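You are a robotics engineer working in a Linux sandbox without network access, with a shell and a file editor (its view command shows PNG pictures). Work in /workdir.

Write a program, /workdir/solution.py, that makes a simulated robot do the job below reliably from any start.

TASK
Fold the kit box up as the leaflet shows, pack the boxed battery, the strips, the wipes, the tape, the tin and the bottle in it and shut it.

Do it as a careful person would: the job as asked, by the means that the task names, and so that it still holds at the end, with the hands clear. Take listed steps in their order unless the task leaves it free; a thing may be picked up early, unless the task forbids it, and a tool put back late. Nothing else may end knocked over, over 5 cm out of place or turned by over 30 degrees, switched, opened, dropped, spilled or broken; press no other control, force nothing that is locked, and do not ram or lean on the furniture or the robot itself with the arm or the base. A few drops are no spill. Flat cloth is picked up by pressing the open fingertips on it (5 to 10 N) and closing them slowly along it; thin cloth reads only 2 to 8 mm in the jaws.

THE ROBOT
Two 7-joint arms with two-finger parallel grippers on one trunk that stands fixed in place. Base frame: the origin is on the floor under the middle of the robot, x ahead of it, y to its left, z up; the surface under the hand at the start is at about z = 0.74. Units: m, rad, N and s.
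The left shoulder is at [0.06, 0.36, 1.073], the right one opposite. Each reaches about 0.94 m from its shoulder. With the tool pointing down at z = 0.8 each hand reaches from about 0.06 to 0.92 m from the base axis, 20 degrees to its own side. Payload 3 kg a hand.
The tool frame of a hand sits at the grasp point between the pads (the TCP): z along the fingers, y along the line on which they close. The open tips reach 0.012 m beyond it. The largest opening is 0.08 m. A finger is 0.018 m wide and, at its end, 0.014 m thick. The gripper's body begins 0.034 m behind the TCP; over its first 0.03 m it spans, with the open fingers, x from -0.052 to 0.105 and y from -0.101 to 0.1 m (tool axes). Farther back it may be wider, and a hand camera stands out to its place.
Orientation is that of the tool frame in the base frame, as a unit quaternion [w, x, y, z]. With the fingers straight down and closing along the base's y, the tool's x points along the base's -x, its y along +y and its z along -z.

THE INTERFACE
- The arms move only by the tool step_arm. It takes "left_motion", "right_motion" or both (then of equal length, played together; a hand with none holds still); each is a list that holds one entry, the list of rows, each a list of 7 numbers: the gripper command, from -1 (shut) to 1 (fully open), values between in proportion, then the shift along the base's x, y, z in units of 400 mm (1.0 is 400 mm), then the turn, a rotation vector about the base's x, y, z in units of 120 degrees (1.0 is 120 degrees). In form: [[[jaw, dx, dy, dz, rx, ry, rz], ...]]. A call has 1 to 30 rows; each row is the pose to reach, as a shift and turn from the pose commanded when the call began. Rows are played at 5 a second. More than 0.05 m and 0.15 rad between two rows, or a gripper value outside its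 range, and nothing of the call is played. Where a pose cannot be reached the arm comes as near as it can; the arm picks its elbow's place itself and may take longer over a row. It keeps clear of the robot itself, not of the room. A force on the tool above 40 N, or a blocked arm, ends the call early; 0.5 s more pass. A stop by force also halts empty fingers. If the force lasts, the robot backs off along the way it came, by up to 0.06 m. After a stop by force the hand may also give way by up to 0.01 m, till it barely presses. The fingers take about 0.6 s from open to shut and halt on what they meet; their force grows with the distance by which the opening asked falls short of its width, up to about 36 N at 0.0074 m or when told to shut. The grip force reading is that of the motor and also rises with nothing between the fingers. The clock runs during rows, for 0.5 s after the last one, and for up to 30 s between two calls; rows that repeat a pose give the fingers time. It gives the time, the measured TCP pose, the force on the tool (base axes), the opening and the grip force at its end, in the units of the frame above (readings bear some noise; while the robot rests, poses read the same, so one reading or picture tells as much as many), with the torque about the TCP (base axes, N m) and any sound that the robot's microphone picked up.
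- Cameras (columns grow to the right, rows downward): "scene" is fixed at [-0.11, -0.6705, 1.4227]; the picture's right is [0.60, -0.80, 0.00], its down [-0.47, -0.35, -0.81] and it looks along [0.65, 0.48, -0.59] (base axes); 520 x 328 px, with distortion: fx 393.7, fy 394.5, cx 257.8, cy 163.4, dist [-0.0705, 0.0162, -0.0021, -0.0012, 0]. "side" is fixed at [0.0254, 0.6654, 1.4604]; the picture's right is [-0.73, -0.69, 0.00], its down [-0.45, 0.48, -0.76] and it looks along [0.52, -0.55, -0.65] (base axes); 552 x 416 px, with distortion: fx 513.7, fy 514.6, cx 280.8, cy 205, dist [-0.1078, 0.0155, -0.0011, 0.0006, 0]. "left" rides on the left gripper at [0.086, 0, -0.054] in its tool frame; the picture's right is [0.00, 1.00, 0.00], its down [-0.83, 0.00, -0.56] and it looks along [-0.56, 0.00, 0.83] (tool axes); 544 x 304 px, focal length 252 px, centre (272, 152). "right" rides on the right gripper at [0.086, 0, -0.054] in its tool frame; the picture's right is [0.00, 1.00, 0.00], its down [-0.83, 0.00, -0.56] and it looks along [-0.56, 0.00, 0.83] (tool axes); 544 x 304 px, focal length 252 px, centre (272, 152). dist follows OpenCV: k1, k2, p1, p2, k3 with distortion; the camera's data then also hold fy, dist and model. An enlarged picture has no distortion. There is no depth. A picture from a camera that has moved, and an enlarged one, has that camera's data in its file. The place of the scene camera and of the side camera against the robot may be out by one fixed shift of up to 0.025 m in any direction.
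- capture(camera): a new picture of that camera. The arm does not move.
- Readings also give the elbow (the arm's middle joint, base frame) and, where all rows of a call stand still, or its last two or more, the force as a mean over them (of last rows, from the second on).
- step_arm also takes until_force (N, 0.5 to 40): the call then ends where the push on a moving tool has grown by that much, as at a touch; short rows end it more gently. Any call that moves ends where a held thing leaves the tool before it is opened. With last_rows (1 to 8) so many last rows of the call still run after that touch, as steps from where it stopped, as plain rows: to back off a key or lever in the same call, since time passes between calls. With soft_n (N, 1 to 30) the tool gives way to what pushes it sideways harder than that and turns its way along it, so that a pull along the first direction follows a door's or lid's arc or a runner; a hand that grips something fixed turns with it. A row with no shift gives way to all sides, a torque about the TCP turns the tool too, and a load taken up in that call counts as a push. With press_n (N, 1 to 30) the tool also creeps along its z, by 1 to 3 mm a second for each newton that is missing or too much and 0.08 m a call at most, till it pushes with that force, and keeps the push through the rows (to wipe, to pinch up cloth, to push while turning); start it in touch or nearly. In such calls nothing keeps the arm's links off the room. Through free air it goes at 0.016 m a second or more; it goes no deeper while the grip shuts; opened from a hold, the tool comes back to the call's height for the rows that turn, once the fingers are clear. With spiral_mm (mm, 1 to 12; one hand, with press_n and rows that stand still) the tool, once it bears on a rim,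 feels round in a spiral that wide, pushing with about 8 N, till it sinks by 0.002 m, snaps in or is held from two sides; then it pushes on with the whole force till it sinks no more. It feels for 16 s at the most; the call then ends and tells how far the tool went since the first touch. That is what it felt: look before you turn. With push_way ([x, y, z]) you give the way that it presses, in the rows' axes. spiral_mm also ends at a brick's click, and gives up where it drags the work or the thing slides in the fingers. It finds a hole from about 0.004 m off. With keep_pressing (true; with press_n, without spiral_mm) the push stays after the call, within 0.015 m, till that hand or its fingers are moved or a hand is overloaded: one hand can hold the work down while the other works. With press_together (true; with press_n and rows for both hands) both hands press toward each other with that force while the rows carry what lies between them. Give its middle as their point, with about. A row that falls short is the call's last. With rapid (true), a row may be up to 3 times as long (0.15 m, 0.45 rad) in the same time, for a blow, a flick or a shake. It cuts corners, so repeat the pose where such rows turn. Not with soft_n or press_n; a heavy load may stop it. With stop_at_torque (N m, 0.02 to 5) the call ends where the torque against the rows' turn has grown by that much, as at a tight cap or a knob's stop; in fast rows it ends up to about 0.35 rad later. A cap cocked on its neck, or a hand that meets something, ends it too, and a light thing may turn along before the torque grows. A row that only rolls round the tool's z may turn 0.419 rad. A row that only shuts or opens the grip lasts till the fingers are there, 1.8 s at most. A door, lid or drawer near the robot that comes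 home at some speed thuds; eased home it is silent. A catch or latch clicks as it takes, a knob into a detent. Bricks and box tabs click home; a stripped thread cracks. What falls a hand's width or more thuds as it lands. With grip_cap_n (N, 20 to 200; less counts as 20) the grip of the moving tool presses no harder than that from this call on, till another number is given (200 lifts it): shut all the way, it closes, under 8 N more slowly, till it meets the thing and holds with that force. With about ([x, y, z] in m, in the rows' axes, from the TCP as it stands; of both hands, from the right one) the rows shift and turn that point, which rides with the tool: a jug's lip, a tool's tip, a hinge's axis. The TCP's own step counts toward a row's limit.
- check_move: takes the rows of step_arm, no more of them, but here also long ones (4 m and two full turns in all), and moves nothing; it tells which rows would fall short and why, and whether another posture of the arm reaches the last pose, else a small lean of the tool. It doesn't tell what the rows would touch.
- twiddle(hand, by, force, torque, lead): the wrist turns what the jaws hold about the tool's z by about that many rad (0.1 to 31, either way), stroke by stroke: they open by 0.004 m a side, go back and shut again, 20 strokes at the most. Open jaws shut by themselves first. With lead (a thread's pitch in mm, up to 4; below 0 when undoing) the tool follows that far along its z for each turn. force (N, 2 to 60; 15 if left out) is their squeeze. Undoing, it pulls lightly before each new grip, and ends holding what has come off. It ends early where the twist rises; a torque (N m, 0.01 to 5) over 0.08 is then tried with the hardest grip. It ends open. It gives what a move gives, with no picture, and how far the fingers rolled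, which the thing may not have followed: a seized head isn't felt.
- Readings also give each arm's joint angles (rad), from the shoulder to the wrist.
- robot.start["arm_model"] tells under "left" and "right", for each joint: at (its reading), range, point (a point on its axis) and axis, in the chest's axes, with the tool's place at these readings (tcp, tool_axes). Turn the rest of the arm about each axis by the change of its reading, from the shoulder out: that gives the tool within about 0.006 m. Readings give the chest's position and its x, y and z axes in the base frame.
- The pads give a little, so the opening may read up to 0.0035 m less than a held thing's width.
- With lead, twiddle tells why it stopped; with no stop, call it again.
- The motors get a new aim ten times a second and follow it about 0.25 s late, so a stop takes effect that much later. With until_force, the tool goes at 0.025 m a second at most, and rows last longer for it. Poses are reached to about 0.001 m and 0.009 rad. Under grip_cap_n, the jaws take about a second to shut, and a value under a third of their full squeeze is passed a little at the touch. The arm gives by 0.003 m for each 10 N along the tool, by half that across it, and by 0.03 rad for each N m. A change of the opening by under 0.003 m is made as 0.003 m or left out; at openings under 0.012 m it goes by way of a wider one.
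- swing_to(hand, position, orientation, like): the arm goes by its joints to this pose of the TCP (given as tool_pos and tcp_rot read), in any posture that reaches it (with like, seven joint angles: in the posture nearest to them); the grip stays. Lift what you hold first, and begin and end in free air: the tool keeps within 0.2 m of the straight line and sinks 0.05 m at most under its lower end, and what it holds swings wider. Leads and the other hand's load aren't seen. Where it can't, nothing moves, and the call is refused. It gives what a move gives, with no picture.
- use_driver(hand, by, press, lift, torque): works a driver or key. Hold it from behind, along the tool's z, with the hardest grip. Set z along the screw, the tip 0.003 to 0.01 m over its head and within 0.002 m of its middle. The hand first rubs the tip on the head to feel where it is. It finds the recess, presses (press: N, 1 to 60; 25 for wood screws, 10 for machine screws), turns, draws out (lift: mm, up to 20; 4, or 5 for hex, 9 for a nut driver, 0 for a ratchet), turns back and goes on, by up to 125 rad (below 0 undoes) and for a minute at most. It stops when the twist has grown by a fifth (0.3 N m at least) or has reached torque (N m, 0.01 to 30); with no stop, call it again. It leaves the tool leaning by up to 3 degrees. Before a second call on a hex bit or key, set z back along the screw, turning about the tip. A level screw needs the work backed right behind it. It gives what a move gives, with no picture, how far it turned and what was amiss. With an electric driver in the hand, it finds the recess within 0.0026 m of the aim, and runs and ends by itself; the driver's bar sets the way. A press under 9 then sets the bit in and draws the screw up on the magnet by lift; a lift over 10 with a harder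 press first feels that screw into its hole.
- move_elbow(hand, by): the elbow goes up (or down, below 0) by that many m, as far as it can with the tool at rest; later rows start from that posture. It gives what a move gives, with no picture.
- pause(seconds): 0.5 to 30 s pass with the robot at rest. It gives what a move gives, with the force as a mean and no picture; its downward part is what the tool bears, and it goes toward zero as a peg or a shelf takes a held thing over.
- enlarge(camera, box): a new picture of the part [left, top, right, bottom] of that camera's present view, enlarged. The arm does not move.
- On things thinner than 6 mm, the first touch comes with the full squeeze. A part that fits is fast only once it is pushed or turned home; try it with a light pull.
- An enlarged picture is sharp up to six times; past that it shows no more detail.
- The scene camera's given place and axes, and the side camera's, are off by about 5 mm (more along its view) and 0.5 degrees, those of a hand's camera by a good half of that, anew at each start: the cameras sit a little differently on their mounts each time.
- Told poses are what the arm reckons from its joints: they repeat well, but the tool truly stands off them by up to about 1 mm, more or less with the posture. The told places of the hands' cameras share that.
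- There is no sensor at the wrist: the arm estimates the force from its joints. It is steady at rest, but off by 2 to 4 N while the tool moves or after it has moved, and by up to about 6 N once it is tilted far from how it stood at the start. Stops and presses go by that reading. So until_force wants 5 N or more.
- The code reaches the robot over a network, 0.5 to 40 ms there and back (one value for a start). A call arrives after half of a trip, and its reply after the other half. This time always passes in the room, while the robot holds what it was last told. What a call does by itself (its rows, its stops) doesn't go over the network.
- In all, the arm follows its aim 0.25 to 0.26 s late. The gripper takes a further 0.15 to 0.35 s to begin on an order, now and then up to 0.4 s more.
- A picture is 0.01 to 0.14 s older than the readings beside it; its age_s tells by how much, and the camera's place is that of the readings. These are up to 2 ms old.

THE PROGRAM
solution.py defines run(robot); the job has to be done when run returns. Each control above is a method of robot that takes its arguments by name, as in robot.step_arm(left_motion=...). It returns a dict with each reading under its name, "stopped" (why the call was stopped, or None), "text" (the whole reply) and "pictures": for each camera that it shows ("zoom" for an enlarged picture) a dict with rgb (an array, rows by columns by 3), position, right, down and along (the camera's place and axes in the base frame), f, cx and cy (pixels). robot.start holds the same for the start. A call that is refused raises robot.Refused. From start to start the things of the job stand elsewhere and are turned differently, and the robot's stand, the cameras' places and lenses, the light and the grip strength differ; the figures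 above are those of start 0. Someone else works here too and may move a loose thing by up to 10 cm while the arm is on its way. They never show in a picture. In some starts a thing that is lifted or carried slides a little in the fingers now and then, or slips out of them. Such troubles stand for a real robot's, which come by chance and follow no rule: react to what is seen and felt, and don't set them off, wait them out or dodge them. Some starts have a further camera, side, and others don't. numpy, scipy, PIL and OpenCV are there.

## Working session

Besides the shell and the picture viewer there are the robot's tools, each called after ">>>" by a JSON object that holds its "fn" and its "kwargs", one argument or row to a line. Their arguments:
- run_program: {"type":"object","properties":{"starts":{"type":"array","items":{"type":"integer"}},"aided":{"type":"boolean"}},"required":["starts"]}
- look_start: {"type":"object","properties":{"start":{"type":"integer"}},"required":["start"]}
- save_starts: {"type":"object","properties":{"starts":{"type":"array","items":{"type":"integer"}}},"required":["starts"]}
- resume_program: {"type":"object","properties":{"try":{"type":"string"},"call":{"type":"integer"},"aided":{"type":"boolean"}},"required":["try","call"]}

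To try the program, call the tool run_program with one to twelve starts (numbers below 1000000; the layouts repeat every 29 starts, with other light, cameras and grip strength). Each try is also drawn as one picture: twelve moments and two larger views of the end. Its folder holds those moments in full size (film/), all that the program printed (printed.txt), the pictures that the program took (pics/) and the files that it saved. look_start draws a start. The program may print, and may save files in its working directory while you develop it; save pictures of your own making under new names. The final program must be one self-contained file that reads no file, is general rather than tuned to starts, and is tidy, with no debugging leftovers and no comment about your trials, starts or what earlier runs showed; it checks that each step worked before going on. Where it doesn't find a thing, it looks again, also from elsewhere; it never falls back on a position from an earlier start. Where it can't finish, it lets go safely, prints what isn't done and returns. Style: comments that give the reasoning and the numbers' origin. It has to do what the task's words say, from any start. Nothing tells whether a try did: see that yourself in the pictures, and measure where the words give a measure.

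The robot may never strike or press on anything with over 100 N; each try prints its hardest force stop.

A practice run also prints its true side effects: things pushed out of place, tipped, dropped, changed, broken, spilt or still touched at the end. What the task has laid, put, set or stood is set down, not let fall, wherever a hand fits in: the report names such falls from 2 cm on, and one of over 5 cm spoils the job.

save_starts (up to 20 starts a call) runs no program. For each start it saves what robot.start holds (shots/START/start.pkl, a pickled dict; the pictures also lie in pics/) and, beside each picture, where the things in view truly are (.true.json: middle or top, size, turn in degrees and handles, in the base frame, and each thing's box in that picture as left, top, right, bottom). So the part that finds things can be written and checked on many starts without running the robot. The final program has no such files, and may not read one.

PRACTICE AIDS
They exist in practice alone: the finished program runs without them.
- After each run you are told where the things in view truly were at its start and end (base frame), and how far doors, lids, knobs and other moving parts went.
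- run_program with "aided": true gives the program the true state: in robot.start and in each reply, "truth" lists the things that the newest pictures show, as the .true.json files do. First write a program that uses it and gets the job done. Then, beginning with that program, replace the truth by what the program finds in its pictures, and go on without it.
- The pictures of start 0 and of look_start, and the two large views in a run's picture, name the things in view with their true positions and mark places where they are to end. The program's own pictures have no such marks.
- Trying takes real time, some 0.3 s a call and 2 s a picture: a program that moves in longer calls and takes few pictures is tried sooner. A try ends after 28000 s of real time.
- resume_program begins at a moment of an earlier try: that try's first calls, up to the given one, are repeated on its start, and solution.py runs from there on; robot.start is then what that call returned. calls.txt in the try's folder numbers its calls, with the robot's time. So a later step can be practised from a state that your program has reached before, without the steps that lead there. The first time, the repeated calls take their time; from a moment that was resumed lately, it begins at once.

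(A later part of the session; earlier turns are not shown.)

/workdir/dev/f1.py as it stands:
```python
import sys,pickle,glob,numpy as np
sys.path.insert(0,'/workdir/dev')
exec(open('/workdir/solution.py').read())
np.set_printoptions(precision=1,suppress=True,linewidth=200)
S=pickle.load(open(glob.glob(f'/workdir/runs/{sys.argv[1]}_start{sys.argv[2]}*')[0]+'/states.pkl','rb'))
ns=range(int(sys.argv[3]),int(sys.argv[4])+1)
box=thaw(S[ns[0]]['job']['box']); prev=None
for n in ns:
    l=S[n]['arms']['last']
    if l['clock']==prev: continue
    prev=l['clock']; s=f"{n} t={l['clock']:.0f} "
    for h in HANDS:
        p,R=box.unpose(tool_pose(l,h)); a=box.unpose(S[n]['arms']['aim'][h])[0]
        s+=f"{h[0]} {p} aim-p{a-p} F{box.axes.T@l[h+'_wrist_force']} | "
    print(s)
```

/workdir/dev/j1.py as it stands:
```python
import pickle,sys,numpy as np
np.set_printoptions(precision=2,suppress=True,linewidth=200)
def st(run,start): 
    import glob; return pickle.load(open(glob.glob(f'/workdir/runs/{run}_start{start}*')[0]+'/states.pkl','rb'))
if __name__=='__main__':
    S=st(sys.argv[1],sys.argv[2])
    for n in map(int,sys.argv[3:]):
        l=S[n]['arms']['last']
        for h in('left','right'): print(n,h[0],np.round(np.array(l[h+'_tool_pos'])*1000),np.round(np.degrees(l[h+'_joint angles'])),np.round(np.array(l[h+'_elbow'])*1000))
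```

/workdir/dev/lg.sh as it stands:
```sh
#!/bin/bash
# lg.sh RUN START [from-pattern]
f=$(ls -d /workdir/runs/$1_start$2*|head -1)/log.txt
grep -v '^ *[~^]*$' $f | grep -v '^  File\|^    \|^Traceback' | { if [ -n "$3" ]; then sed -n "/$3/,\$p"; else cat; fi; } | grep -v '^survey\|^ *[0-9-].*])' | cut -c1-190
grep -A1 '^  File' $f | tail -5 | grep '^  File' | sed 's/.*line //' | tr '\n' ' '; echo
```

>>> {"fn": "run_program", "kwargs": {
  "starts": [290,296,291,302],
  "aided": true
}}

```text
start 290: the program ran to its end; ended at 907 s after 509 calls; force stops 1, the hardest at 40 N; side effects: none; picture: runs/074_start290/film.png
truly, at the start (base frame, m): kit box middle [0.446, -0.032, 0.741], turned -158.0 degrees; boxed battery middle [0.569, 0.376, 0.748], turned -137.0 degrees; kit box inside top [0.446, -0.034, 0.743], turned -158.0 degrees; strips middle [0.537, -0.457, 0.748], turned -13.0 degrees; wipes middle [0.529, 0.225, 0.749], turned -56.0 degrees; tape middle [0.355, -0.427, 0.75], turned -60.0 degrees; tin middle [0.647, 0.205, 0.749], turned 153.0 degrees; bottle middle [0.628, -0.455, 0.749], turned -126.0 degrees; kit box right lid wing middle [0.418, -0.288, 0.741], turned to 0.0 degrees (shut 90.0, open 0.0); kit box lid middle [0.53, -0.239, 0.741], turned to 0.0 degrees (shut 90.0, open 0.0); kit box lid flap middle [0.569, -0.336, 0.741], turned to 0.0 degrees (shut 90.0, open 0.0); kit box right back ear middle [0.367, -0.187, 0.741], turned to 0.0 degrees (shut 90.0, open 0.0); kit box back wall middle [0.489, -0.138, 0.741], turned to -0.0 degrees (shut 90.0, open 0.0); kit box left lid wing middle [0.643, -0.196, 0.741], turned to 0.0 degrees (shut 90.0, open 0.0); kit box left front ear middle [0.524, 0.124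, 0.741], turned to -0.0 degrees (shut 90.0, open 0.0); kit box right side middle [0.324, -0.081, 0.741], turned to 0.0 degrees (shut 90.0, open 0.0)
truly, at the end (base frame, m): kit box middle [0.449, 0.113, 0.741], turned 178.0 degrees; boxed battery middle [0.489, 0.138, 0.751], turned 178.0 degrees; kit box inside top [0.449, 0.112, 0.743], turned 178.0 degrees; wipes middle [0.397, 0.11, 0.752], turned -1.0 degrees; tape middle [0.398, 0.163, 0.753], turned 28.0 degrees; tin middle [0.393, 0.06, 0.752], turned 62.0 degrees; kit box wall top middle [0.452, 0.199, 0.791], turned to 91.5 degrees (shut 90.0, open 0.0); kit box right front ear middle [0.375, 0.202, 0.767], turned to 89.6 degrees (shut 90.0, open 0.0); kit box lid flap middle [0.452, 0.191, 0.771], turned to 87.3 degrees (shut 90.0, open 0.0); kit box front wall middle [0.452, 0.203, 0.767], turned to 89.4 degrees (shut 90.0, open 0.0); kit box right lid wing middle [0.347, 0.113, 0.772], turned to 90.1 degrees (shut 90.0, open 0.0); kit box inner wall middle [0.452, 0.195, 0.767], turned to 87.7 degrees (shut 90.0, open 0.0); kit box lid middle [0.449, 0.106, 0.792], turned to 92.3 degrees (shut 90.0, open 0.0); kit box right side middle [0.342, 0.117, 0.767], turned to 89.5 degrees (shut 90.0, open 0.0); kit box right back ear middle [0.367, 0.03, 0.767], turned to 89.5 degrees (shut 90.0, open 0.0); kit box back wall middle [0.445, 0.023, 0.767], turned to 87.5 degrees (shut 90.0, open 0.0)
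truly, parts that move: kit box right lid wing turns from 90 (shut) to 0 (open) degrees: 0 at the start, 0 to 163.9 on the way, 90.1 at the end; kit box lid turns from 90 (shut) to 0 (open) degrees: 0 at the start, -0.8 to 92.3 on the way, 92.3 at the end; kit box lid flap turns from 90 (shut) to 0 (open) degrees: 0 at the start, 0 to 127.9 on the way, 87.3 at the end; kit box right back ear turns from 90 (shut) to 0 (open) degrees: 0 at the start, -43 to 159.3 on the way, 89.5 at the end; kit box back wall turns from 90 (shut) to 0 (open) degrees: -0 at the start, -1.2 to 90.6 on the way, 87.5 at the end; kit box left lid wing turns from 90 (shut) to 0 (open) degrees: 0 at the start, 0 to 160.2 on the way, 93.8 at the end; kit box left front ear turns from 90 (shut) to 0 (open) degrees: -0 at the start, -25.4 to 150.4 on the way, 89.6 at the end; kit box right side turns from 90 (shut) to 0 (open) degrees: 0 at the start, 0 to 150.4 on the way, 89.5 at the end

start 296: the program ran to its end; ended at 583 s after 343 calls; force stops 0; side effects: none; picture: runs/074_start296/film.png
truly, at the start (base frame, m): kit box middle [0.384, 0.058, 0.741], turned -173.0 degrees; boxed battery middle [0.395, 0.381, 0.748], turned 59.0 degrees; kit box inside top [0.385, 0.056, 0.743], turned -173.0 degrees; strips middle [0.531, -0.32, 0.748], turned -177.0 degrees; wipes middle [0.555, 0.391, 0.749], turned -144.0 degrees; tape middle [0.284, -0.386, 0.75], turned -44.0 degrees; tin middle [0.615, 0.3, 0.749], turned -176.0 degrees; bottle middle [0.575, -0.405, 0.749], turned -44.0 degrees; box leaflet middle [0.721, -0.103, 0.873], turned -97.0 degrees; kit box left lid wing middle [0.531, -0.153, 0.741], turned to 0.0 degrees (shut 90.0, open 0.0);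 kit box left front ear middle [0.502, 0.187, 0.741], turned to -0.0 degrees (shut 90.0, open 0.0); kit box lid flap middle [0.422, -0.268, 0.741], turned to 0.0 degrees (shut 90.0, open 0.0); kit box left side middle [0.515, 0.073, 0.741], turned to 0.0 degrees (shut 90.0, open 0.0); kit box left back ear middle [0.528, -0.04, 0.741], turned to 0.0 degrees (shut 90.0, open 0.0); kit box lid middle [0.41, -0.164, 0.741], turned to 0.0 degrees (shut 90.0, open 0.0); kit box inner wall middle [0.365, 0.227, 0.741], turned to -0.0 degrees (shut 90.0, open 0.0)
truly, at the end (base frame, m): kit box middle [0.421, 0.108, 0.742], turned 174.0 degrees; boxed battery middle [0.395, 0.381, 0.748], turned 59.0 degrees; kit box inside top [0.42, 0.106, 0.743], turned 174.0 degrees; strips middle [0.531, -0.32, 0.748], turned -177.0 degrees; wipes middle [0.555, 0.391, 0.749], turned -144.0 degrees; tape middle [0.284, -0.386, 0.75], turned -44.0 degrees; tin middle [0.615, 0.3, 0.749], turned -176.0 degrees; bottle middle [0.575, -0.405, 0.749], turned -44.0 degrees; kit box right lid wing middle [0.297, -0.106, 0.761], turned to 96.3 degrees (shut 90.0, open 0.0); kit box lid flap middle [0.387, -0.203, 0.761], turned to 73.7 degrees (shut 90.0, open 0.0); kit box lid middle [0.396, -0.114, 0.741], turned to 0.0 degrees (shut 90.0, open 0.0); kit box right back ear middle [0.333, 0.03, 0.767], turned to 87.1 degrees (shut 90.0, open 0.0); kit box back wall middle [0.408, -0.006, 0.742], turned to -0.0 degrees (shut 90.0, open 0.0); kit box left lid wing middle [0.517, -0.13, 0.742], turned to 0.4 degrees (shut 90.0, open 0.0); kit box left back ear middle [0.489, 0.013, 0.767], turned to 87.7 degrees (shut 90.0, open 0.0); kit box right side middle [0.315, 0.12, 0.767], turned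 to 89.5 degrees (shut 90.0, open 0.0)
truly, parts that move: kit box left lid wing turns from 90 (shut) to 0 (open) degrees: 0 at the start, 0 to 0.4 on the way, 0.4 at the end; kit box left front ear turns from 90 (shut) to 0 (open) degrees: -0 at the start, -23.1 to 149.7 on the way, 89.6 at the end; kit box lid flap turns from 90 (shut) to 0 (open) degrees: 0 at the start, 0 to 127 on the way, 73.7 at the end; kit box left side turns from 90 (shut) to 0 (open) degrees: 0 at the start, 0 to 144.6 on the way, 89.5 at the end; kit box left back ear turns from 90 (shut) to 0 (open) degrees: 0 at the start, -8.7 to 150.8 on the way, 87.7 at the end; kit box lid turns from 90 (shut) to 0 (open) degrees: 0 at the start, -0.1 to 0.8 on the way, 0 at the end; kit box inner wall turns from 90 (shut) to 0 (open) degrees: -0 at the start, -2.6 to 109.7 on the way, 86.6 at the end; kit box wall top turns from 90 (shut) to 0 (open) degrees: -0 at the start, -0.4 to 97.7 on the way, 92.6 at the end
Stopped because out of reach. Not done: near wing, far wing, back, battery, strips, wipes, tape, tin, bottle, count, lid

start 291: the program ran to its end; ended at 902 s after 500 calls; force stops 0; side effects: none; picture: runs/074_start291/film.png
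truly, at the start (base frame, m): kit box middle [0.546, 0.026, 0.741], turned 169.0 degrees; boxed battery middle [0.576, 0.39, 0.748], turned -81.0 degrees; kit box inside top [0.546, 0.024, 0.743], turned 169.0 degrees; strips middle [0.54, -0.396, 0.748], turned -115.0 degrees; wipes middle [0.756, 0.303, 0.749], turned -137.0 degrees; tape middle [0.548, -0.486, 0.75], turned 85.0 degrees; tin middle [0.516, 0.276, 0.749], turned -22.0 degrees; bottle middle [0.672, -0.427, 0.749], turned -97.0 degrees; kit box lid middle [0.504, -0.193, 0.741], turned to 0.0 degrees (shut 90.0, open 0.0); kit box lid flap middle [0.485, -0.296, 0.741], turned to 0.0 degrees (shut 90.0, open 0.0); kit box right lid wing middle [0.385, -0.174, 0.741], turned to 0.0 degrees (shut 90.0, open 0.0); kit box back wall middle [0.525, -0.086, 0.741], turned to -0.0 degrees (shut 90.0, open 0.0); kit box left lid wing middle [0.623, -0.219, 0.741], turned to 0.0 degrees (shut 90.0, open 0.0); kit box right back ear middle [0.396, -0.061, 0.741], turned to 0.0 degrees (shut 90.0, open 0.0); kit box left back ear middle [0.654, -0.11, 0.741], turned to 0.0 degrees (shut 90.0, open 0.0); kit box right front ear middle [0.439, 0.164, 0.741], turned to -0.0 degrees (shut 90.0, open 0.0)
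truly, at the end (base frame, m): kit box middle [0.526, 0.047, 0.741], turned 175.0 degrees; boxed battery middle [0.567, 0.069, 0.751], turned -5.0 degrees; kit box inside top [0.525, 0.046, 0.743], turned 175.0 degrees; wipes middle [0.474, 0.047, 0.752], turned 175.0 degrees; tin middle [0.467, -0.003, 0.752], turned -118.0 degrees; bottle middle [0.581, 0.005, 0.752], turned -95.0 degrees; kit box wall top middle [0.534, 0.133, 0.792], turned to 90.4 degrees (shut 90.0, open 0.0); kit box right front ear middle [0.456, 0.14, 0.767], turned to 89.6 degrees (shut 90.0, open 0.0); kit box lid flap middle [0.533, 0.125, 0.77], turned to 87.2 degrees (shut 90.0, open 0.0); kit box front wall middle [0.534, 0.136, 0.767], turned to 89.4 degrees (shut 90.0, open 0.0); kit box inner wall middle [0.533, 0.129, 0.767], turned to 88.8 degrees (shut 90.0, open 0.0); kit box right lid wing middle [0.423, 0.053, 0.772], turned to 87.8 degrees (shut 90.0, open 0.0); kit box lid middle [0.525, 0.04, 0.791], turned to 92.5 degrees (shut 90.0, open 0.0); kit box right side middle [0.419, 0.057, 0.767], turned to 89.3 degrees (shut 90.0, open 0.0); kit box right back ear middle [0.439, -0.03, 0.767], turned to 90.5 degrees (shut 90.0, open 0.0); kit box back wall middle [0.517, -0.042, 0.767], turned to 87.6 degrees (shut 90.0, open 0.0)
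truly, parts that move: kit box lid turns from 90 (shut) to 0 (open) degrees: 0 at the start, -1 to 92.5 on the way, 92.5 at the end; kit box lid flap turns from 90 (shut) to 0 (open) degrees: 0 at the start, 0 to 128.3 on the way, 87.2 at the end; kit box right lid wing turns from 90 (shut) to 0 (open) degrees: 0 at the start, -0.1 to 164.3 on the way, 87.8 at the end; kit box back wall turns from 90 (shut) to 0 (open) degrees: -0 at the start, -0.7 to 90.6 on the way, 87.6 at the end; kit box left lid wing turns from 90 (shut) to 0 (open) degrees: 0 at the start, 0 to 159.7 on the way, 94 at the end; kit box right back ear turns from 90 (shut) to 0 (open) degrees: 0 at the start, -20.2 to 158.1 on the way, 90.5 at the end; kit box left back ear turns from 90 (shut) to 0 (open) degrees: 0 at the start, -5.8 to 154 on the way, 91.8 at the end; kit box right front ear turns from 90 (shut) to 0 (open) degrees: -0 at the start, -43.5 to 150.4 on the way, 89.6 at the end

start 302: the program ran to its end; ended at 948 s after 524 calls; force stops 0; side effects: none; picture: runs/074_start302/film.png
truly, at the start (base frame, m): kit box middle [0.507, 0.083, 0.742], turned 155.0 degrees; boxed battery middle [0.44, 0.413, 0.748], turned 34.0 degrees; kit box inside top [0.506, 0.082, 0.743], turned 155.0 degrees; strips middle [0.45, -0.421, 0.748], turned 61.0 degrees; wipes middle [0.667, 0.324, 0.749], turned 60.0 degrees; tape middle [0.488, -0.509, 0.75], turned 145.0 degrees; tin middle [0.578, 0.434, 0.749], turned -131.0 degrees; bottle middle [0.583, -0.419, 0.749], turned 139.0 degrees; kit box wall top middle [0.568, 0.212, 0.742], turned to 0.0 degrees (shut 90.0, open 0.0); kit box front wall middle [0.556, 0.187, 0.742], turned to -0.0 degrees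 (shut 90.0, open 0.0); kit box right front ear middle [0.437, 0.243, 0.742], turned to 0.0 degrees (shut 90.0, open 0.0); kit box inner wall middle [0.58, 0.237, 0.742], turned to 0.0 degrees (shut 90.0, open 0.0); kit box right side middle [0.388, 0.139, 0.742], turned to 0.0 degrees (shut 90.0, open 0.0); kit box left front ear middle [0.675, 0.131, 0.742], turned to -0.0 degrees (shut 90.0, open 0.0); kit box left lid wing middle [0.521, -0.174, 0.741], turned to 0.0 degrees (shut 90.0, open 0.0); kit box lid flap middle [0.368, -0.214, 0.741], turned to -0.0 degrees (shut 90.0, open 0.0)
truly, at the end (base frame, m): kit box middle [0.465, 0.121, 0.741], turned 177.0 degrees; boxed battery middle [0.508, 0.144, 0.751], turned -2.0 degrees; kit box inside top [0.465, 0.119, 0.743], turned 177.0 degrees; tape middle [0.415, 0.173, 0.753], turned -109.0 degrees; bottle middle [0.524, 0.08, 0.752], turned -93.0 degrees; kit box wall top middle [0.469, 0.207, 0.792], turned to 89.7 degrees (shut 90.0, open 0.0); kit box right front ear middle [0.392, 0.21, 0.767], turned to 89.6 degrees (shut 90.0, open 0.0); kit box lid flap middle [0.469, 0.199, 0.771], turned to 87.4 degrees (shut 90.0, open 0.0); kit box front wall middle [0.469, 0.21, 0.767], turned to 89.4 degrees (shut 90.0, open 0.0); kit box inner wall middle [0.469, 0.203, 0.767], turned to 89.5 degrees (shut 90.0, open 0.0); kit box right lid wing middle [0.363, 0.122, 0.772], turned to 87.8 degrees (shut 90.0, open 0.0); kit box lid middle [0.465, 0.114, 0.791], turned to 92.3 degrees (shut 90.0, open 0.0); kit box right side middle [0.359, 0.126, 0.767], turned to 89.3 degrees (shut 90.0, open 0.0); kit box right back ear middle [0.383, 0.04, 0.767], turned to 91.8 degrees (shut 90.0, open 0.0); kit box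 back wall middle [0.461, 0.031, 0.767], turned to 87.8 degrees (shut 90.0, open 0.0); kit box left front ear middle [0.547, 0.203, 0.767], turned to 89.6 degrees (shut 90.0, open 0.0)
truly, parts that move: kit box wall top turns from 90 (shut) to 0 (open) degrees: 0 at the start, -0.9 to 97.4 on the way, 89.7 at the end; kit box front wall turns from 90 (shut) to 0 (open) degrees: -0 at the start, -0.8 to 90.9 on the way, 89.4 at the end; kit box right front ear turns from 90 (shut) to 0 (open) degrees: 0 at the start, -47.4 to 149.2 on the way, 89.6 at the end; kit box inner wall turns from 90 (shut) to 0 (open) degrees: 0 at the start, -1.5 to 105.1 on the way, 89.5 at the end; kit box right side turns from 90 (shut) to 0 (open) degrees: 0 at the start, 0 to 151.5 on the way, 89.3 at the end; kit box left front ear turns from 90 (shut) to 0 (open) degrees: -0 at the start, -22.4 to 148.6 on the way, 89.6 at the end; kit box left lid wing turns from 90 (shut) to 0 (open) degrees: 0 at the start, 0 to 159.8 on the way, 94.1 at the end; kit box lid flap turns from 90 (shut) to 0 (open) degrees: -0 at the start, -0 to 129.1 on the way, 87.4 at the end
```

```bash
cd /workdir; for s in 290 291 302; do echo "--- $s"; bash dev/lg.sh 074 $s | grep 'UPSET\|STOP\|under\|clear:\| up:\|lifted.*top\|lid slope' | cut -c1-170; done; bash dev/lg.sh 074 290 | grep -A1 holding | grep -v '^--\|check' | head -12;  bash dev/lg.sh 074 296 '==== near wing' | head -70
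```

```text
--- 290
#180 lifted: t=322 l(0.1,-194.9,44.5) F(2,-9,0) op0.0 inner=13 top=14 front=12
   #182 STOP stopped in row 3 (right hand): the force on the tool passed its limit at 40 N (the readings are from after the stop); the commanded pose is now the measured 
!!!! UPSET Upset('stopped in row 3 (right hand): the force on the tool passed its limit at 40 N (the readings are from af ['fold_front', 'raise_front', 'move', 'play']
#206 lifted: t=357 l(0.2,-194.3,44.2) F(2,-12,1) op0.0 inner=13 top=14 front=12
#217 lifted: t=376 l(0.2,-172.7,74.0) F(3,-8,2) op0.0 inner=14 top=18 front=30
#367 clear: t=661 r(-0.1,276.3,153.9) F(0,-1,-1) op49.6 off(-2,0,1d,tilt0) flap=74
#369 under: t=667 r(-0.1,336.9,24.5) F(-1,1,-2) op0.4 
#371 up: t=676 r(-1.1,68.4,199.7) F(-0,0,-1) op0.4 lid=11 Lwing=94
lid slope 179.0 0.97
--- 291
#179 lifted: t=316 l(0.1,-193.6,44.8) F(3,-10,2) op0.0 inner=14 top=19 front=10
#190 lifted: t=336 l(-0.2,-171.4,74.1) F(2,-4,2) op0.0 inner=12 top=21 front=32
   #253 STOP stopped in row 18 (left hand): the arm was blocked (hand on something outside); the commanded pose is now the measured one
!!!! UPSET Upset('stopped in row 18 (left hand): the arm was blocked (hand on something outside); the commanded pose is n ['fold_flap', 'fold_panel', 'press', 'move', 'pl
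#358 clear: t=654 r(0.8,277.4,153.7) F(0,-0,-2) op49.8 inner=89
#360 under: t=660 r(1.3,336.6,24.7) F(1,-1,-1) op0.0 
#362 up: t=669 r(1.0,68.2,199.9) F(-0,0,-1) op0.0 lid=11
lid slope 180.0 0.98
--- 302
#161 lifted: t=294 l(0.1,-194.4,44.7) F(0,-10,2) op0.0 inner=14 top=15 front=12
#172 lifted: t=313 l(-0.5,-170.0,73.7) F(-0,-1,-1) op0.0 top=4 front=4
   #201 STOP stopped in row 29 (left hand): the held thing left the tool; the commanded pose is now the measured one
#321 clear: t=596 r(-0.3,275.7,153.9) F(1,-1,-1) op50.0 off(-2,0,1d,tilt0) flap=75 lid=3
#323 under: t=602 r(-0.4,336.8,25.1) F(-2,0,-2) op0.0 
#325 up: t=611 r(0.2,68.3,200.5) F(1,2,-1) op0.0 off(-2,1,1d,tilt0) lid=13
   #340 STOP stopped in row 5 (left hand): the held thing left the tool; the commanded pose is now the measured one
!!!! UPSET Upset('stopped in row 5 (left hand): the held thing left the tool; the commanded pose is now the measured one' ['pack', 'set_down', 'travel', 'go', 'play']
   #421 STOP stopped in row 13 (right hand): the held thing left the tool; the commanded pose is now the measured one
!!!! UPSET Upset('stopped in row 13 (right hand): the held thing left the tool; the commanded pose is now the measured on ['pack', 'set_down', 'travel', 'go', 'play']
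lid slope 179.5 0.97
#26 holding: t=33 l(-40.4,-46.7,6.3) F(-4,-1,27) op0.0 
#85 holding: t=134 r(39.9,47.1,4.4) F(4,-1,26) op0.0 off(0,2,0d,tilt0) 
#114 holding: t=189 r(0.4,214.6,3.1) F(1,4,26) op0.0 LBe=-10
#142 holding: t=250 l(-0.2,-170.4,3.7) F(-0,-6,24) op0.4 
#170 holding: t=307 r(-0.3,19.9,3.4) F(0,5,26) op0.0 
#196 holding: t=342 r(-0.3,19.7,3.6) F(0,4,25) op0.0 inner=-0 top=-0 front=0
#231 holding: t=395 r(-0.0,260.3,4.0) F(1,3,16) op0.0 inner=-1 top=4 front=10
#266 holding: t=454 l(0.1,194.4,6.6) F(-1,-3,27) op0.0 off(-2,-0,-0d,tilt0) 
#295 holding: t=509 l(-82.3,223.5,5.9) F(-3,1,28) op0.0 off(-2,-1,-0d,tilt0) flap=74
#324 holding: t=562 l(77.4,223.3,6.0) F(6,-1,26) op0.0 Rwing=90
==== near wing #298 t=513
plan [422. 106.] 174 [] -3.8
#301 check share 0.96 +-1.1 moved [0.4, -1.2],0.1 err [1.2, 0.3],-0.0
#307 holding: t=527 l(-82.6,223.9,5.9) F(-5,2,26) op0.0 flap=74
#308 check share 0.82 +-1.9 moved [0.0, 0.5],-0.0 err [1.2, 0.8],-0.2
#313 down 3.2: t=534 r(162.8,247.6,1.0) F(2,1,0) op0.0 
#317 preload: t=539 r(156.0,247.7,1.3) F(14,-1,3) op0.0 l(-82.7,223.4,5.9) F(-5,2,27) op0.0 
#318 lifted: t=545 r(148.7,249.0,22.3) F(15,1,4) op0.0 Rwing=31
#321 58: t=552 r(137.7,274.1,29.3) F(6,2,1) op0.0 Rwing=56
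#322 folded: t=556 r(86.1,273.8,11.8) F(1,0,4) op0.0 Rwing=163
   #325 right hand out of reach, approached as far as the arm can: row 1 (row 1: joint 4 at its end (1 is at the shoulder); short by 0.01 m and 0.0 rad)
!!!! UPSET Upset('out of reach') ['fold_wing', 'expect', 'measure', 'inspect', 'stand_back', 'go', 'play']
==== near wing #325 t=565
   #327 right hand out of reach, approached as far as the arm can: row 1 (row 1: joint 4 at its end (1 is at the shoulder); short by 0.005 m and 0.0 rad)
   #328 right hand out of reach, approached as far as the arm can: row 1 (row 1: joint 4 at its end (1 is at the shoulder); short by 0.021 m and 0.0 rad)
!!!! UPSET Upset('out of reach') ['measure', 'inspect', 'stand_back', 'go', 'play']
==== near wing #328 t=568
   #330 right hand out of reach, approached as far as the arm can: row 1 (row 1: joint 4 at its end (1 is at the shoulder); short by 0.005 m and 0.0 rad)
   #331 right hand out of reach, approached as far as the arm can: row 1 (row 1: joint 4 at its end (1 is at the shoulder); short by 0.021 m and 0.0 rad)
!!!! UPSET Upset('out of reach') ['measure', 'inspect', 'stand_back', 'go', 'play']
==== near wing #331 t=571
   #333 right hand out of reach, approached as far as the arm can: row 1 (row 1: joint 4 at its end (1 is at the shoulder); short by 0.005 m and 0.0 rad)
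   #334 right hand out of reach, approached as far as the arm can: row 1 (row 1: joint 4 at its end (1 is at the shoulder); short by 0.021 m and 0.0 rad)
!!!! UPSET Upset('out of reach') ['measure', 'inspect', 'stand_back', 'go', 'play']
==== near wing #334 t=574
   #336 right hand out of reach, approached as far as the arm can: row 1 (row 1: joint 4 at its end (1 is at the shoulder); short by 0.005 m and 0.0 rad)
   #337 right hand out of reach, approached as far as the arm can: row 1 (row 1: joint 4 at its end (1 is at the shoulder); short by 0.021 m and 0.0 rad)
!!!! UPSET Upset('out of reach') ['measure', 'inspect', 'stand_back', 'go', 'play']
==== near wing #337 t=577
   #339 right hand out of reach, approached as far as the arm can: row 1 (row 1: joint 4 at its end (1 is at the shoulder); short by 0.005 m and 0.0 rad)
   #340 right hand out of reach, approached as far as the arm can: row 1 (row 1: joint 4 at its end (1 is at the shoulder); short by 0.021 m and 0.0 rad)
!!!! UPSET Upset('out of reach') ['measure', 'inspect', 'stand_back', 'go', 'play']
   #342 right hand out of reach, approached as far as the arm can: row 1 (row 1: joint 4 at its end (1 is at the shoulder); short by 0.005 m and 0.0 rad)
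   #343 right hand out of reach, approached as far as the arm can: row 1 (row 1: joint 4 at its end (1 is at the shoulder); short by 0.039 m and 0.017 rad)
```

```bash
cd /workdir && python3 dev/j1.py 074 296 321 322 323 324 325 326 327 328; python3 dev/f1.py 074 296 322 328; bash dev/lg.sh 074 291 '==== flap' | head -22; python3 dev/j1.py 074 291 251 252 253; python3 dev/f1.py 074 291 250 253;  bash dev/lg.sh 074 302 '==== front' | head -40
```

```text
321 l [ 480. -120.  757.] [ 12.  50.  32. 114. -24.  11. -41.] [ 332.  257. 1222.]
321 r [ 255. -151.  781.] [ 27.  10.   6. 170. -51.   1.  -0.] [ 175. -291. 1371.]
322 l [ 480. -120.  757.] [ 12.  50.  32. 114. -24.  11. -41.] [ 332.  257. 1222.]
322 r [ 306. -156.  764.] [ 24.  16.   3. 163. -51.   1.  -6.] [ 211. -287. 1353.]
323 l [ 480. -120.  757.] [ 12.  50.  32. 114. -24.  11. -41.] [ 332.  257. 1222.]
323 r [ 306. -156.  764.] [ 24.  16.   3. 163. -51.   1.  -6.] [ 212. -287. 1353.]
324 l [ 480. -120.  757.] [ 12.  50.  32. 114. -24.  11. -41.] [ 332.  257. 1222.]
324 r [ 259. -151.  781.] [ 27.  10.   6. 169. -50.   1.  -1.] [ 176. -292. 1371.]
325 l [ 474. -118.  773.] [ 10.  48.  34. 115. -23.  13. -41.] [ 327.  264. 1235.]
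325 r [ 260. -152.  803.] [ -6.   3.  45. 174. -23.   5. -22.] [ 138. -309. 1386.]
326 l [ 474. -118.  804.] [  8.  44.  37. 117. -22.  15. -42.] [ 318.  274. 1254.]
326 r [ 260. -151.  803.] [ -6.   3.  45. 174. -22.   5. -22.] [ 138. -309. 1386.]
327 l [ 474. -118.  804.] [  8.  44.  37. 117. -22.  15. -42.] [ 318.  274. 1254.]
327 r [ 260. -151.  803.] [ -6.   3.  45. 174. -22.   5. -22.] [ 138. -309. 1386.]
328 l [ 474. -118.  824.] [  6.  42.  39. 118. -21.  17. -42.] [ 311.  280. 1266.]
328 r [ 260. -151.  803.] [ -6.   3.  45. 174. -22.   5. -22.] [ 138. -309. 1386.]
322 t=556 l [-83.  223.5   5.9] aim-p[ 6.3 -1.6 -6.4] F[-4.2  1.4 27.3] | r [ 86.1 273.8  11.8] aim-p[-0.2  0.2 -1.2] F[1.1 0.3 3.6] | 
323 t=562 l [-82.9 223.5   5.9] aim-p[ 6.2 -1.6 -6.4] F[-4.1  1.4 27.4] | r [ 86.  273.8  11.6] aim-p[-0.1  0.2 -1. ] F[1.  0.1 3. ] | 
324 t=564 l [-82.9 223.5   5.9] aim-p[ 6.2 -1.6 -6.4] F[-3.9  1.2 27.8] | r [133.7 273.9  29.3] aim-p[0. 0. 0.] F[ 1.7  0.1 -1. ] | 
325 t=565 l [-77.  222.   22.3] aim-p[0. 0. 0.] F[ 2.2  0.3 -2. ] | r [132.6 274.1  51. ] aim-p[0. 0. 0.] F[-0.1  0.6  0.4] | 
326 t=567 l [-76.7 221.5  52.9] aim-p[0. 0. 0.] F[ 2.1  1.5 -2.2] | r [132.8 273.7  51. ] aim-p[-0.2  0.4 -0. ] F[-0.2  0.6  0.4] | 
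327 t=568 l [-76.8 221.5  52.7] aim-p[0.1 0.  0.2] F[ 2.1  1.5 -2.1] | r [132.7 273.7  51.1] aim-p[0. 0. 0.] F[-0.2  0.6  0.3] | 
328 t=568 l [-76.7 221.7  72.7] aim-p[0. 0. 0.] F[-0.9  0.2 -3.9] | r [132.7 273.8  51. ] aim-p[0. 0. 0.] F[-0.2  0.5  0.3] | 
==== flap #230 t=402
plan [528.  36.] 174 [] -9.3
#233 check share 0.86 +-1.0 moved [0.0, 0.4],0.0 err [0.2, 0.6],0.2
#239 holding: t=415 l(-0.6,194.3,6.7) F(2,-5,27) op0.0 
#240 check share 1.00 +-1.0 moved [0.1, -0.0],-0.0 err [0.3, 0.6],0.1
#245 down 3.2: t=422 r(0.6,361.8,1.0) F(-1,-1,-0) op0.0 
#249 preload: t=427 r(0.2,356.3,1.0) F(0,21,-0) op0.0 l(-0.9,194.4,6.7) F(3,-5,27) op0.0 
#250 lifted: t=433 r(0.0,348.6,25.0) F(3,22,8) op0.0 off(-0,-2,-0d,tilt0) flap=36
   #253 STOP stopped in row 18 (left hand): the arm was blocked (hand on something outside); the commanded pose is now the measured one
!!!! UPSET Upset('stopped in row 18 (left hand): the arm was blocked (hand on something outside); the commanded pose is n ['fold_flap', 'fold_panel', 'press', 'move', 'play']
==== flap #253 t=439
#258 inspect share 0.99 +-0.4 moved [1.6, -9.9],0.4 err [-0.1, 0.6],-0.2 top=88/92 inner=92/87 flap=20
plan [527.  45.] 175 [] -9.5
#261 check share 0.91 +-1.1 moved [-0.4, 1.1],-0.0 err [-0.5, 1.7],-0.2
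#267 holding: t=460 l(-0.2,195.0,6.8) F(1,-4,26) op0.0 off(1,-2,0d,tilt0) flap=20
#268 check share 1.00 +-1.0 moved [0.3, -0.2],-0.0 err [-0.2, 1.5],-0.2
#271 58: t=467 r(-0.1,339.1,24.0) F(1,7,0) op0.0 off(0,-2,0d,tilt0) flap=56
#272 folded: t=470 r(-0.7,297.8,25.5) F(2,3,1) op0.0 off(0,-2,0d,tilt0) flap=128
   unwound right [-1.8  0.5  2.2  2.5 -0.3  1.1  0.8] [ 0.5 -0.3 -0.1  2.5  0.1  1.1  0.5]
#278 inspect share 0.99 +-0.4 moved [0.6, -0.9],-0.0 err [0.4, 0.6],-0.3 top=88/92 inner=92/88
==== near wing #278 t=488
plan [527.  45.] 175 [] -9.5
251 l [ 509. -153.  758.] [-100.  -56.  142.   98.   84.   43. -104.] [ 161.   75. 1196.]
251 r [ 491. -325.  784.] [ -1.  19.   4. 149.  -6.  13. -75.] [ 238. -356. 1347.]
252 l [ 509. -153.  758.] [-100.  -56.  142.   98.   84.   43. -104.] [ 161.   75. 1196.]
252 r [ 492. -323.  754.] [  1.  24.   3. 147.  -7.   9. -74.] [ 265. -353. 1327.]
253 l [ 509. -153.  758.] [-100.  -56.  142.   98.   84.   43. -104.] [ 161.   75. 1196.]
253 r [ 492. -309.  774.] [  2.  21.   4. 147.  -6.  12. -73.] [ 248. -349. 1340.]
250 t=433 l [ -0.8 194.2   6.7] aim-p[ 4.2  2.1 -6.8] F[ 2.2 -5.1 27.2] | r [  0.  348.6  25. ] aim-p[-0.  -5.5 -2.3] F[ 3.1 21.5  8.2] | 
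251 t=434 l [ -0.9 194.1   6.8] aim-p[ 4.3  2.1 -6.9] F[ 2.3 -4.8 27.3] | r [  0.1 362.2  32.3] aim-p[0. 0. 0.] F[ 0.8 -3.  -1.1] | 
252 t=435 l [ -0.9 194.1   6.8] aim-p[ 4.3  2.1 -6.9] F[ 2.3 -4.5 27. ] | r [ -0.3 359.8   2.4] aim-p[0.3 0.1 0.1] F[ 0.8 -1.5  0.2] | 
253 t=439 l [ -0.9 194.1   6.8] aim-p[0. 0. 0.] F[ 3.  -5.3 27.8] | r [  0.6 346.1  22.2] aim-p[0. 0. 0.] F[ 1.1  3.2 -2.7] | 
==== front #142 t=269
plan [466. 121.] 177 [] -8.6
#145 check share 0.98 +-0.5 moved [0.3, 0.6],-0.0 err [-0.0, 0.7],0.0
#151 holding: t=279 r(-0.0,20.4,3.5) F(1,5,25) op0.0 
#152 check share 0.89 +-1.0 moved [0.2, 0.5],-0.1 err [0.2, 1.3],-0.1
#157 down 3.4: t=286 l(0.8,-212.4,1.1) F(0,0,0) op0.0 
#160 preload: t=290 l(0.3,-207.4,1.5) F(-1,-12,-0) op0.0 r(-0.3,19.8,3.5) F(1,5,25) op0.0 
#161 lifted: t=294 l(0.1,-194.4,44.7) F(0,-10,2) op0.0 inner=14 top=15 front=12
#168 down 3.3: t=303 l(-0.7,-212.6,1.0) F(1,-0,2) op0.0 inner=-0 top=-0 front=0
#171 preload: t=306 l(-0.5,-207.6,0.6) F(1,-12,1) op0.0 r(-0.4,19.8,3.5) F(1,5,25) op0.0 
#172 lifted: t=313 l(-0.5,-170.0,73.7) F(-0,-1,-1) op0.0 top=4 front=4
#177 inspect share 0.97 +-0.4 moved [0.9, -0.1],0.2 err [0.1, 0.1],0.1 front=-0/4 top=11/4 inner=5/-2
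#180 check share 0.75 +-0.7 moved [-0.1, 0.0],-0.0 err [0.1, 0.1],0.1
#186 holding: t=332 r(-0.0,260.2,4.2) F(-0,3,15) op0.0 
#187 check share 0.71 +-1.0 moved [0.1, -2.0],-0.1 err [0.2, -1.8],-0.1
#190 engaged 3.0: t=336 l(0.3,-204.2,2.5) F(-1,-6,0) op0.0 off(-0,2,-0d,tilt0) 
#191 roll 70: t=340 l(0.4,-168.0,67.1) F(-1,-7,2) op0.0 off(-0,2,-0d,tilt0) inner=12 top=21 front=32
#192 roll 90: t=341 l(0.5,-137.2,89.6) F(-0,-4,-0) op0.0 off(-0,2,-0d,tilt1) inner=10 top=18 front=56
#193 roll 110: t=343 l(-0.0,-113.7,94.5) F(0,-3,3) op21.8 off(-0,2,-0d,tilt0) inner=7 top=15 front=81
#194 roll 130: t=344 l(0.4,-102.0,86.8) F(-1,-6,3) op50.0 off(-0,2,-0d,tilt0) inner=12 top=25 front=91 RFe=98 LFe=96
#195 roll 150: t=346 l(-0.1,-90.9,82.5) F(1,-2,5) op50.3 off(-0,2,-0d,tilt0) top=46
#197 roll 168: t=348 l(-0.1,-87.2,79.4) F(1,-0,6) op50.3 off(-0,2,-0d,tilt0) top=65 front=87 RFe=92 LFe=93
#198 roll 186: t=350 l(0.1,-83.5,71.6) F(3,1,5) op50.3 off(-0,2,-0d,tilt0) top=87 front=86 LFe=91 Rs=88 Ls=88
#199 roll 204: t=351 l(0.4,-81.6,67.0) F(2,1,8) op50.0 off(-0,2,-0d,tilt0) top=93 inner=19 RFe=89 LFe=90 Ls=90
#200 roll 222: t=353 l(0.1,-85.0,58.7) F(1,3,6) op50.3 top=88 inner=44
   #201 STOP stopped in row 29 (left hand): the held thing left the tool; the commanded pose is now the measured one
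#202 rolled: t=360 l(-0.1,-78.6,12.9) F(2,2,4) op25.5 inner=60 front=90 top=97 Rs=90
#203 squeezing: t=364 l(-0.1,-85.9,12.8) F(1,-1,4) op9.2 inner=105 top=75
   #204 heard: click, click
#204 down: t=366 l(-1.0,-85.6,7.5) F(6,-0,26) op9.2 inner=98 top=83
#205 rocked: t=369 l(-1.2,-85.6,6.6) F(2,1,31) op9.2 inner=89 top=91
#206 eased: t=372 l(-1.3,-85.5,6.6) F(2,-1,28) op12.6 
#212 inspect share 1.00 +-0.4 moved [0.4, 0.6],0.0 err [0.5, 0.8],-0.0 front=88/89 inner=92/88 top=82/92
==== flap #212 t=378
plan [464. 121.] 177 [] -8.6
#215 check share 0.98 +-0.9 moved [-0.4, -0.1],-0.0 err [0.1, 0.7],-0.0
#221 holding: t=391 l(-0.7,195.1,6.5) F(0,-4,26) op0.0 
#222 check share 1.00 +-1.0 moved [0.1, -0.1],-0.0 err [0.2, 0.5],-0.0
#227 down 3.2: t=398 r(0.5,361.3,0.4) F(3,-1,6) op0.0 
#231 preload: t=403 r(0.3,357.4,0.2) F(-0,22,8) op0.0 l(-1.0,195.3,6.5) F(0,-5,26) op0.0 
```

```bash
cd /workdir && bash dev/lg.sh 074 302 '==== battery' | cut -c1-200; python3 dev/f1.py 074 290 178 183
```

```text
==== battery #332 t=622
plan [465. 120.] 177 [] -8.7
grasp battery [440. 412. 748.] 35 cost 0.3 left -145 70.0 True
  seen battery [(0.87, [0.3, -0.5, 0.5], 0)] ([39.0, -292.0, 8.0], 0)
#338 gripped: t=634 l(38.3,-291.4,6.3) F(0,0,1) op47.7 off(-0,-2,-0d,tilt0) 
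   #340 STOP stopped in row 5 (left hand): the held thing left the tool; the commanded pose is now the measured one
!!!! UPSET Upset('stopped in row 5 (left hand): the held thing left the tool; the commanded pose is now the measured one' ['pack', 'set_down', 'travel', 'go', 'play']
==== battery #340 t=636
#349 inspect share 0.99 +-0.4 moved [-0.1, -0.0],0.0 err [0.1, 1.5],0.1 near wing=96/88
plan [465. 120.] 177 [] -8.7
grasp battery [447. 392. 748.] 34 cost 0.3 left -146 70.0 True
  seen battery [(0.87, [-0.6, -1.4, 0.5], 0)] ([32.0, -273.0, 8.0], 0)
#355 gripped: t=661 l(32.0,-271.9,6.7) F(1,-0,2) op47.4 
#359 check share 0.89 +-1.4 moved [-0.7, 0.1],-0.1 err [-0.7, 1.6],-0.1
in hand battery []
#361 set: t=669 l(-40.5,-26.6,10.3) F(0,-0,0) op47.4 off(1,-2,-0d,tilt0) back=36
  seen battery [(0.94, [2.6, -1.2, 0.5], 0)] ([-41.0, -27.0, 11.0], 0)
==== strips #365 t=673
grasp strips [ 448. -419.  748.] 60 cost 0.5 right -120 62.0 True
  seen strips [(0.96, [-0.3, 0.5, 0.0], -1)] ([-11.0, 540.0, 8.0], 0)
#371 gripped: t=685 r(-10.9,540.0,7.2) F(-0,-1,0) op38.9 off(1,-2,-0d,tilt0) 
#376 check share 0.92 +-0.4 moved [0.7, -1.0],0.2 err [0.0, 0.6],-0.1
in hand strips [(0.6, [-1.7, 0.1, 0.0], 1)]
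#378 set: t=695 r(-4.7,41.6,10.1) F(-0,-0,1) op38.9 
  seen strips [(0.88, [-0.3, 3.1, 0.0], -1)] ([-5.0, 42.0, 11.0], 0)
==== wipes #382 t=699
aside wipes [660.         322.01281221 749.        ] 0 0.0535811507995891
grasp wipes [665. 323. 749.] 61 cost 4.2 left 151 80.0 False
  seen wipes [(0.96, [-0.1, -1.1, 0.0], 1)] ([-192.0, -213.0, 9.0], 0)
#389 gripped: t=713 l(-192.8,-212.1,7.3) F(-1,-1,1) op56.6 
in hand wipes [(0.64, [-0.7, -0.6, 0.0], -90)]
#395 set: t=721 l(-185.8,-211.3,7.5) F(0,1,0) op56.6 
grasp wipes [660. 322. 749.] 180 cost 0.0 left 180 68.0 True
  seen wipes [(0.95, [1.7, -0.7, 0.0], 1)] ([-185.0, -212.0, 9.0], 0)
#403 gripped: t=734 l(-187.7,-211.8,6.9) F(0,0,1) op44.8 
#407 check share 0.85 +-0.7 moved [0.3, 0.8],0.0 err [0.4, 1.4],-0.1
in hand wipes [(0.59, [-0.1, 0.8, 0.0], 0)]
#409 set: t=742 l(49.9,4.5,10.1) F(-0,-0,1) op44.8 
  seen wipes [(0.9, [3.1, -1.7, 0.0], 0)] ([51.0, 4.0, 12.0], 0)
==== tape #413 t=745
grasp tape [ 487. -508.  750.] 0 cost 0.0 right 180 66.0 True
  seen tape [(0.96, [-0.3, 0.1, 0.0], 0)] ([-52.0, 627.0, 10.0], 0)
#419 gripped: t=756 r(-52.3,626.9,7.3) F(0,-1,3) op43.3 
   #421 STOP stopped in row 13 (right hand): the held thing left the tool; the commanded pose is now the measured one
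   #421 heard: thud
!!!! UPSET Upset('stopped in row 13 (right hand): the held thing left the tool; the commanded pose is now the measured on ['pack', 'set_down', 'travel', 'go', 'play']
==== tape #421 t=760
   unwound left [-1.7  0.9  2.1  2.6 -0.6  1.4  0.9] [ 0.5 -0.5 -0.1  2.7 -0.   1.1  0.3]
#430 inspect share 0.99 +-0.4 moved [-0.4, -0.2],-0.1 err [-0.1, 1.2],0.1 near wing=96/88
plan [465. 120.] 177 [] -8.7
grasp tape [ 488. -509.  750.] 0 cost 0.0 right 180 66.0 True
  seen tape [] ([-20.0, 413.0, 10.0], 0)
grasp tape [ 467. -294.  750.] 0 cost 0.0 right 180 66.0 True
  seen tape [(0.96, [-0.5, 0.6, 0.0], 0)] ([-20.0, 413.0, 10.0], 0)
#450 gripped: t=808 r(-20.3,412.3,7.1) F(-1,0,-1) op42.9 lid=3 Lwing=94
#455 check share 0.87 +-0.9 moved [-0.9, -0.7],0.4 err [-1.0, 0.6],0.3
in hand tape [(0.59, [3.2, -1.5, 0.0], -87)]
#457 set: t=818 r(52.7,-50.0,10.1) F(-1,0,2) op42.2 
  seen tape [(0.6, [0.5, 0.6, 0.0], 0)] ([53.0, -51.0, 13.0], 0)
==== tin #461 t=822
grasp tin [577. 432. 749.] 0 cost 0.0 left 180 62.0 True
  seen tin [(0.8, [-0.9, -1.4, 0.0], 0)] ([-100.0, -318.0, 9.0], 0)
#468 gripped: t=836 l(-98.9,-316.5,6.7) F(1,0,1) op38.9 
#472 check share 0.96 +-1.0 moved [-0.9, 2.4],-1.0 err [-1.9, 2.9],-0.8
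in hand tin []
#475 set: t=846 l(54.1,54.1,10.9) F(-0,-0,3) op38.9 off(2,-3,0d,tilt0) 
  seen tin [(0.59, [-3.0, -0.5, 0.0], 0)] ([55.0, 54.0, 12.0], 0)
==== bottle #479 t=849
grasp bottle [ 581. -416.  749.] 139 cost 0.3 right 139 52.0 True
  seen bottle [(0.93, [-2.6, 2.2, 0.0], 0)] ([-147.0, 530.0, 9.0], 0)
#485 gripped: t=861 r(-144.5,527.4,7.2) F(-1,2,1) op29.6 off(2,-3,0d,tilt0) 
#490 check share 0.92 +-0.6 moved [1.6, -1.8],0.6 err [-0.3, 1.1],-0.0
in hand bottle []
#492 set: t=873 r(-61.0,39.7,10.6) F(-1,-1,-1) op29.2 
  seen bottle [(0.84, [-0.6, -0.6, 0.0], -2)] ([-61.0, 37.0, 12.0], 0)
==== count #496 t=876
plan [465. 120.] 177 [] -8.7
#499 inspect share 1.00 +-0.4 moved [0.2, 0.3],-0.0 err [-0.1, 1.4],0.0 near wing=96/88
count battery [0.79, 0.83]
count strips [0.79, 0.76]
count wipes [0.92, 0.74]
count tape [0.86, 0.47]
count tin [0.68, 0.6]
count bottle [0.84, 0.9]
==== lid #499 t=881
plan [465. 120.] 177 [] -8.7
#502 check share 0.86 +-0.9 moved [-0.6, -1.6],0.0 err [-0.7, -0.2],0.1
#507 over: t=902 r(-0.7,-11.0,151.4) F(-2,1,-0) op0.0 l(-0.4,-97.2,38.3) F(-1,-1,-1) op0.0 lid=48
#508 straddle: t=907 r(-0.0,55.2,61.1) F(-1,2,0) op79.9 l(-0.4,-97.4,38.4) F(-2,-2,-0) op0.0 top=90 lid=71 back=91
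#511 tucked: t=914 l(-0.3,-84.3,58.0) F(-1,-2,2) op0.0 r(0.1,55.1,61.2) F(-1,1,1) op79.9 flap=99
#512 follow: t=915 r(-0.3,54.3,57.3) F(-0,1,3) op79.9 l(-0.4,-84.4,58.2) F(-2,-2,1) op0.0 lid=78
#514 off flap: t=919 l(-0.1,-54.1,101.8) F(-1,-1,-1) op0.0 r(0.0,54.3,57.3) F(0,1,1) op79.9 flap=95
#515 pressed: t=923 l(-0.3,-58.2,56.6) F(-2,0,2) op0.0 r(0.0,54.2,56.9) F(-2,2,0) op79.9 flap=88 back=88 lid=92
   unwound left [ 2.4  0.9 -2.1  2.6  0.7  1.4 -0.3] [ 0.5 -0.5 -0.2  2.7  0.   1.1  0.3]
#524 inspect share 0.99 +-0.4 moved [0.7, 0.9],0.1 err [0.0, 0.7],0.1 near wing=96/88 lid=90/92
lid slope 179.5 0.97

178 t=316 l [  -0.1 -208.2    1.4] aim-p[ 0.1  1.9 -0.2] F[-0.3 -7.6 -0.6] | r [-0.3 18.7  3.4] aim-p[ 2.   1.1 -6.5] F[ 0.3  4.8 26. ] | 
179 t=318 l [  -0.  -207.3    1.2] aim-p[0. 3. 0.] F[ -0.2 -11.5  -1. ] | r [-0.3 18.7  3.4] aim-p[ 2.   1.1 -6.5] F[ 0.3  5.1 25.9] | 
180 t=322 l [   0.1 -194.9   44.5] aim-p[-0.1  2.7 -0.3] F[ 2.2 -9.3  0.3] | r [-0.3 18.7  3.4] aim-p[ 2.   1.1 -6.5] F[ 0.3  4.8 25.5] | 
181 t=323 l [   0.1 -194.9   44.5] aim-p[-0.1  2.7 -0.3] F[ 2.3 -9.6  0.3] | r [-0.3 18.7  3.4] aim-p[ 2.   1.1 -6.5] F[ 0.1  5.  25.8] | 
182 t=324 l [   0.1 -195.4   49.7] aim-p[0. 0. 0.] F[ 0.3 -2.8 -1.6] | r [ 0.1 17.8  5.4] aim-p[0. 0. 0.] F[-1.7  0.3  3.1] | 
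183 t=326 l [  -0.  -194.8   80.3] aim-p[0. 0. 0.] F[ 0.4 -1.3 -2.4] | r [ 0.1 17.9  5.2] aim-p[ 0.  -0.1  0.2] F[-0.8  0.4  4.5] | 
```

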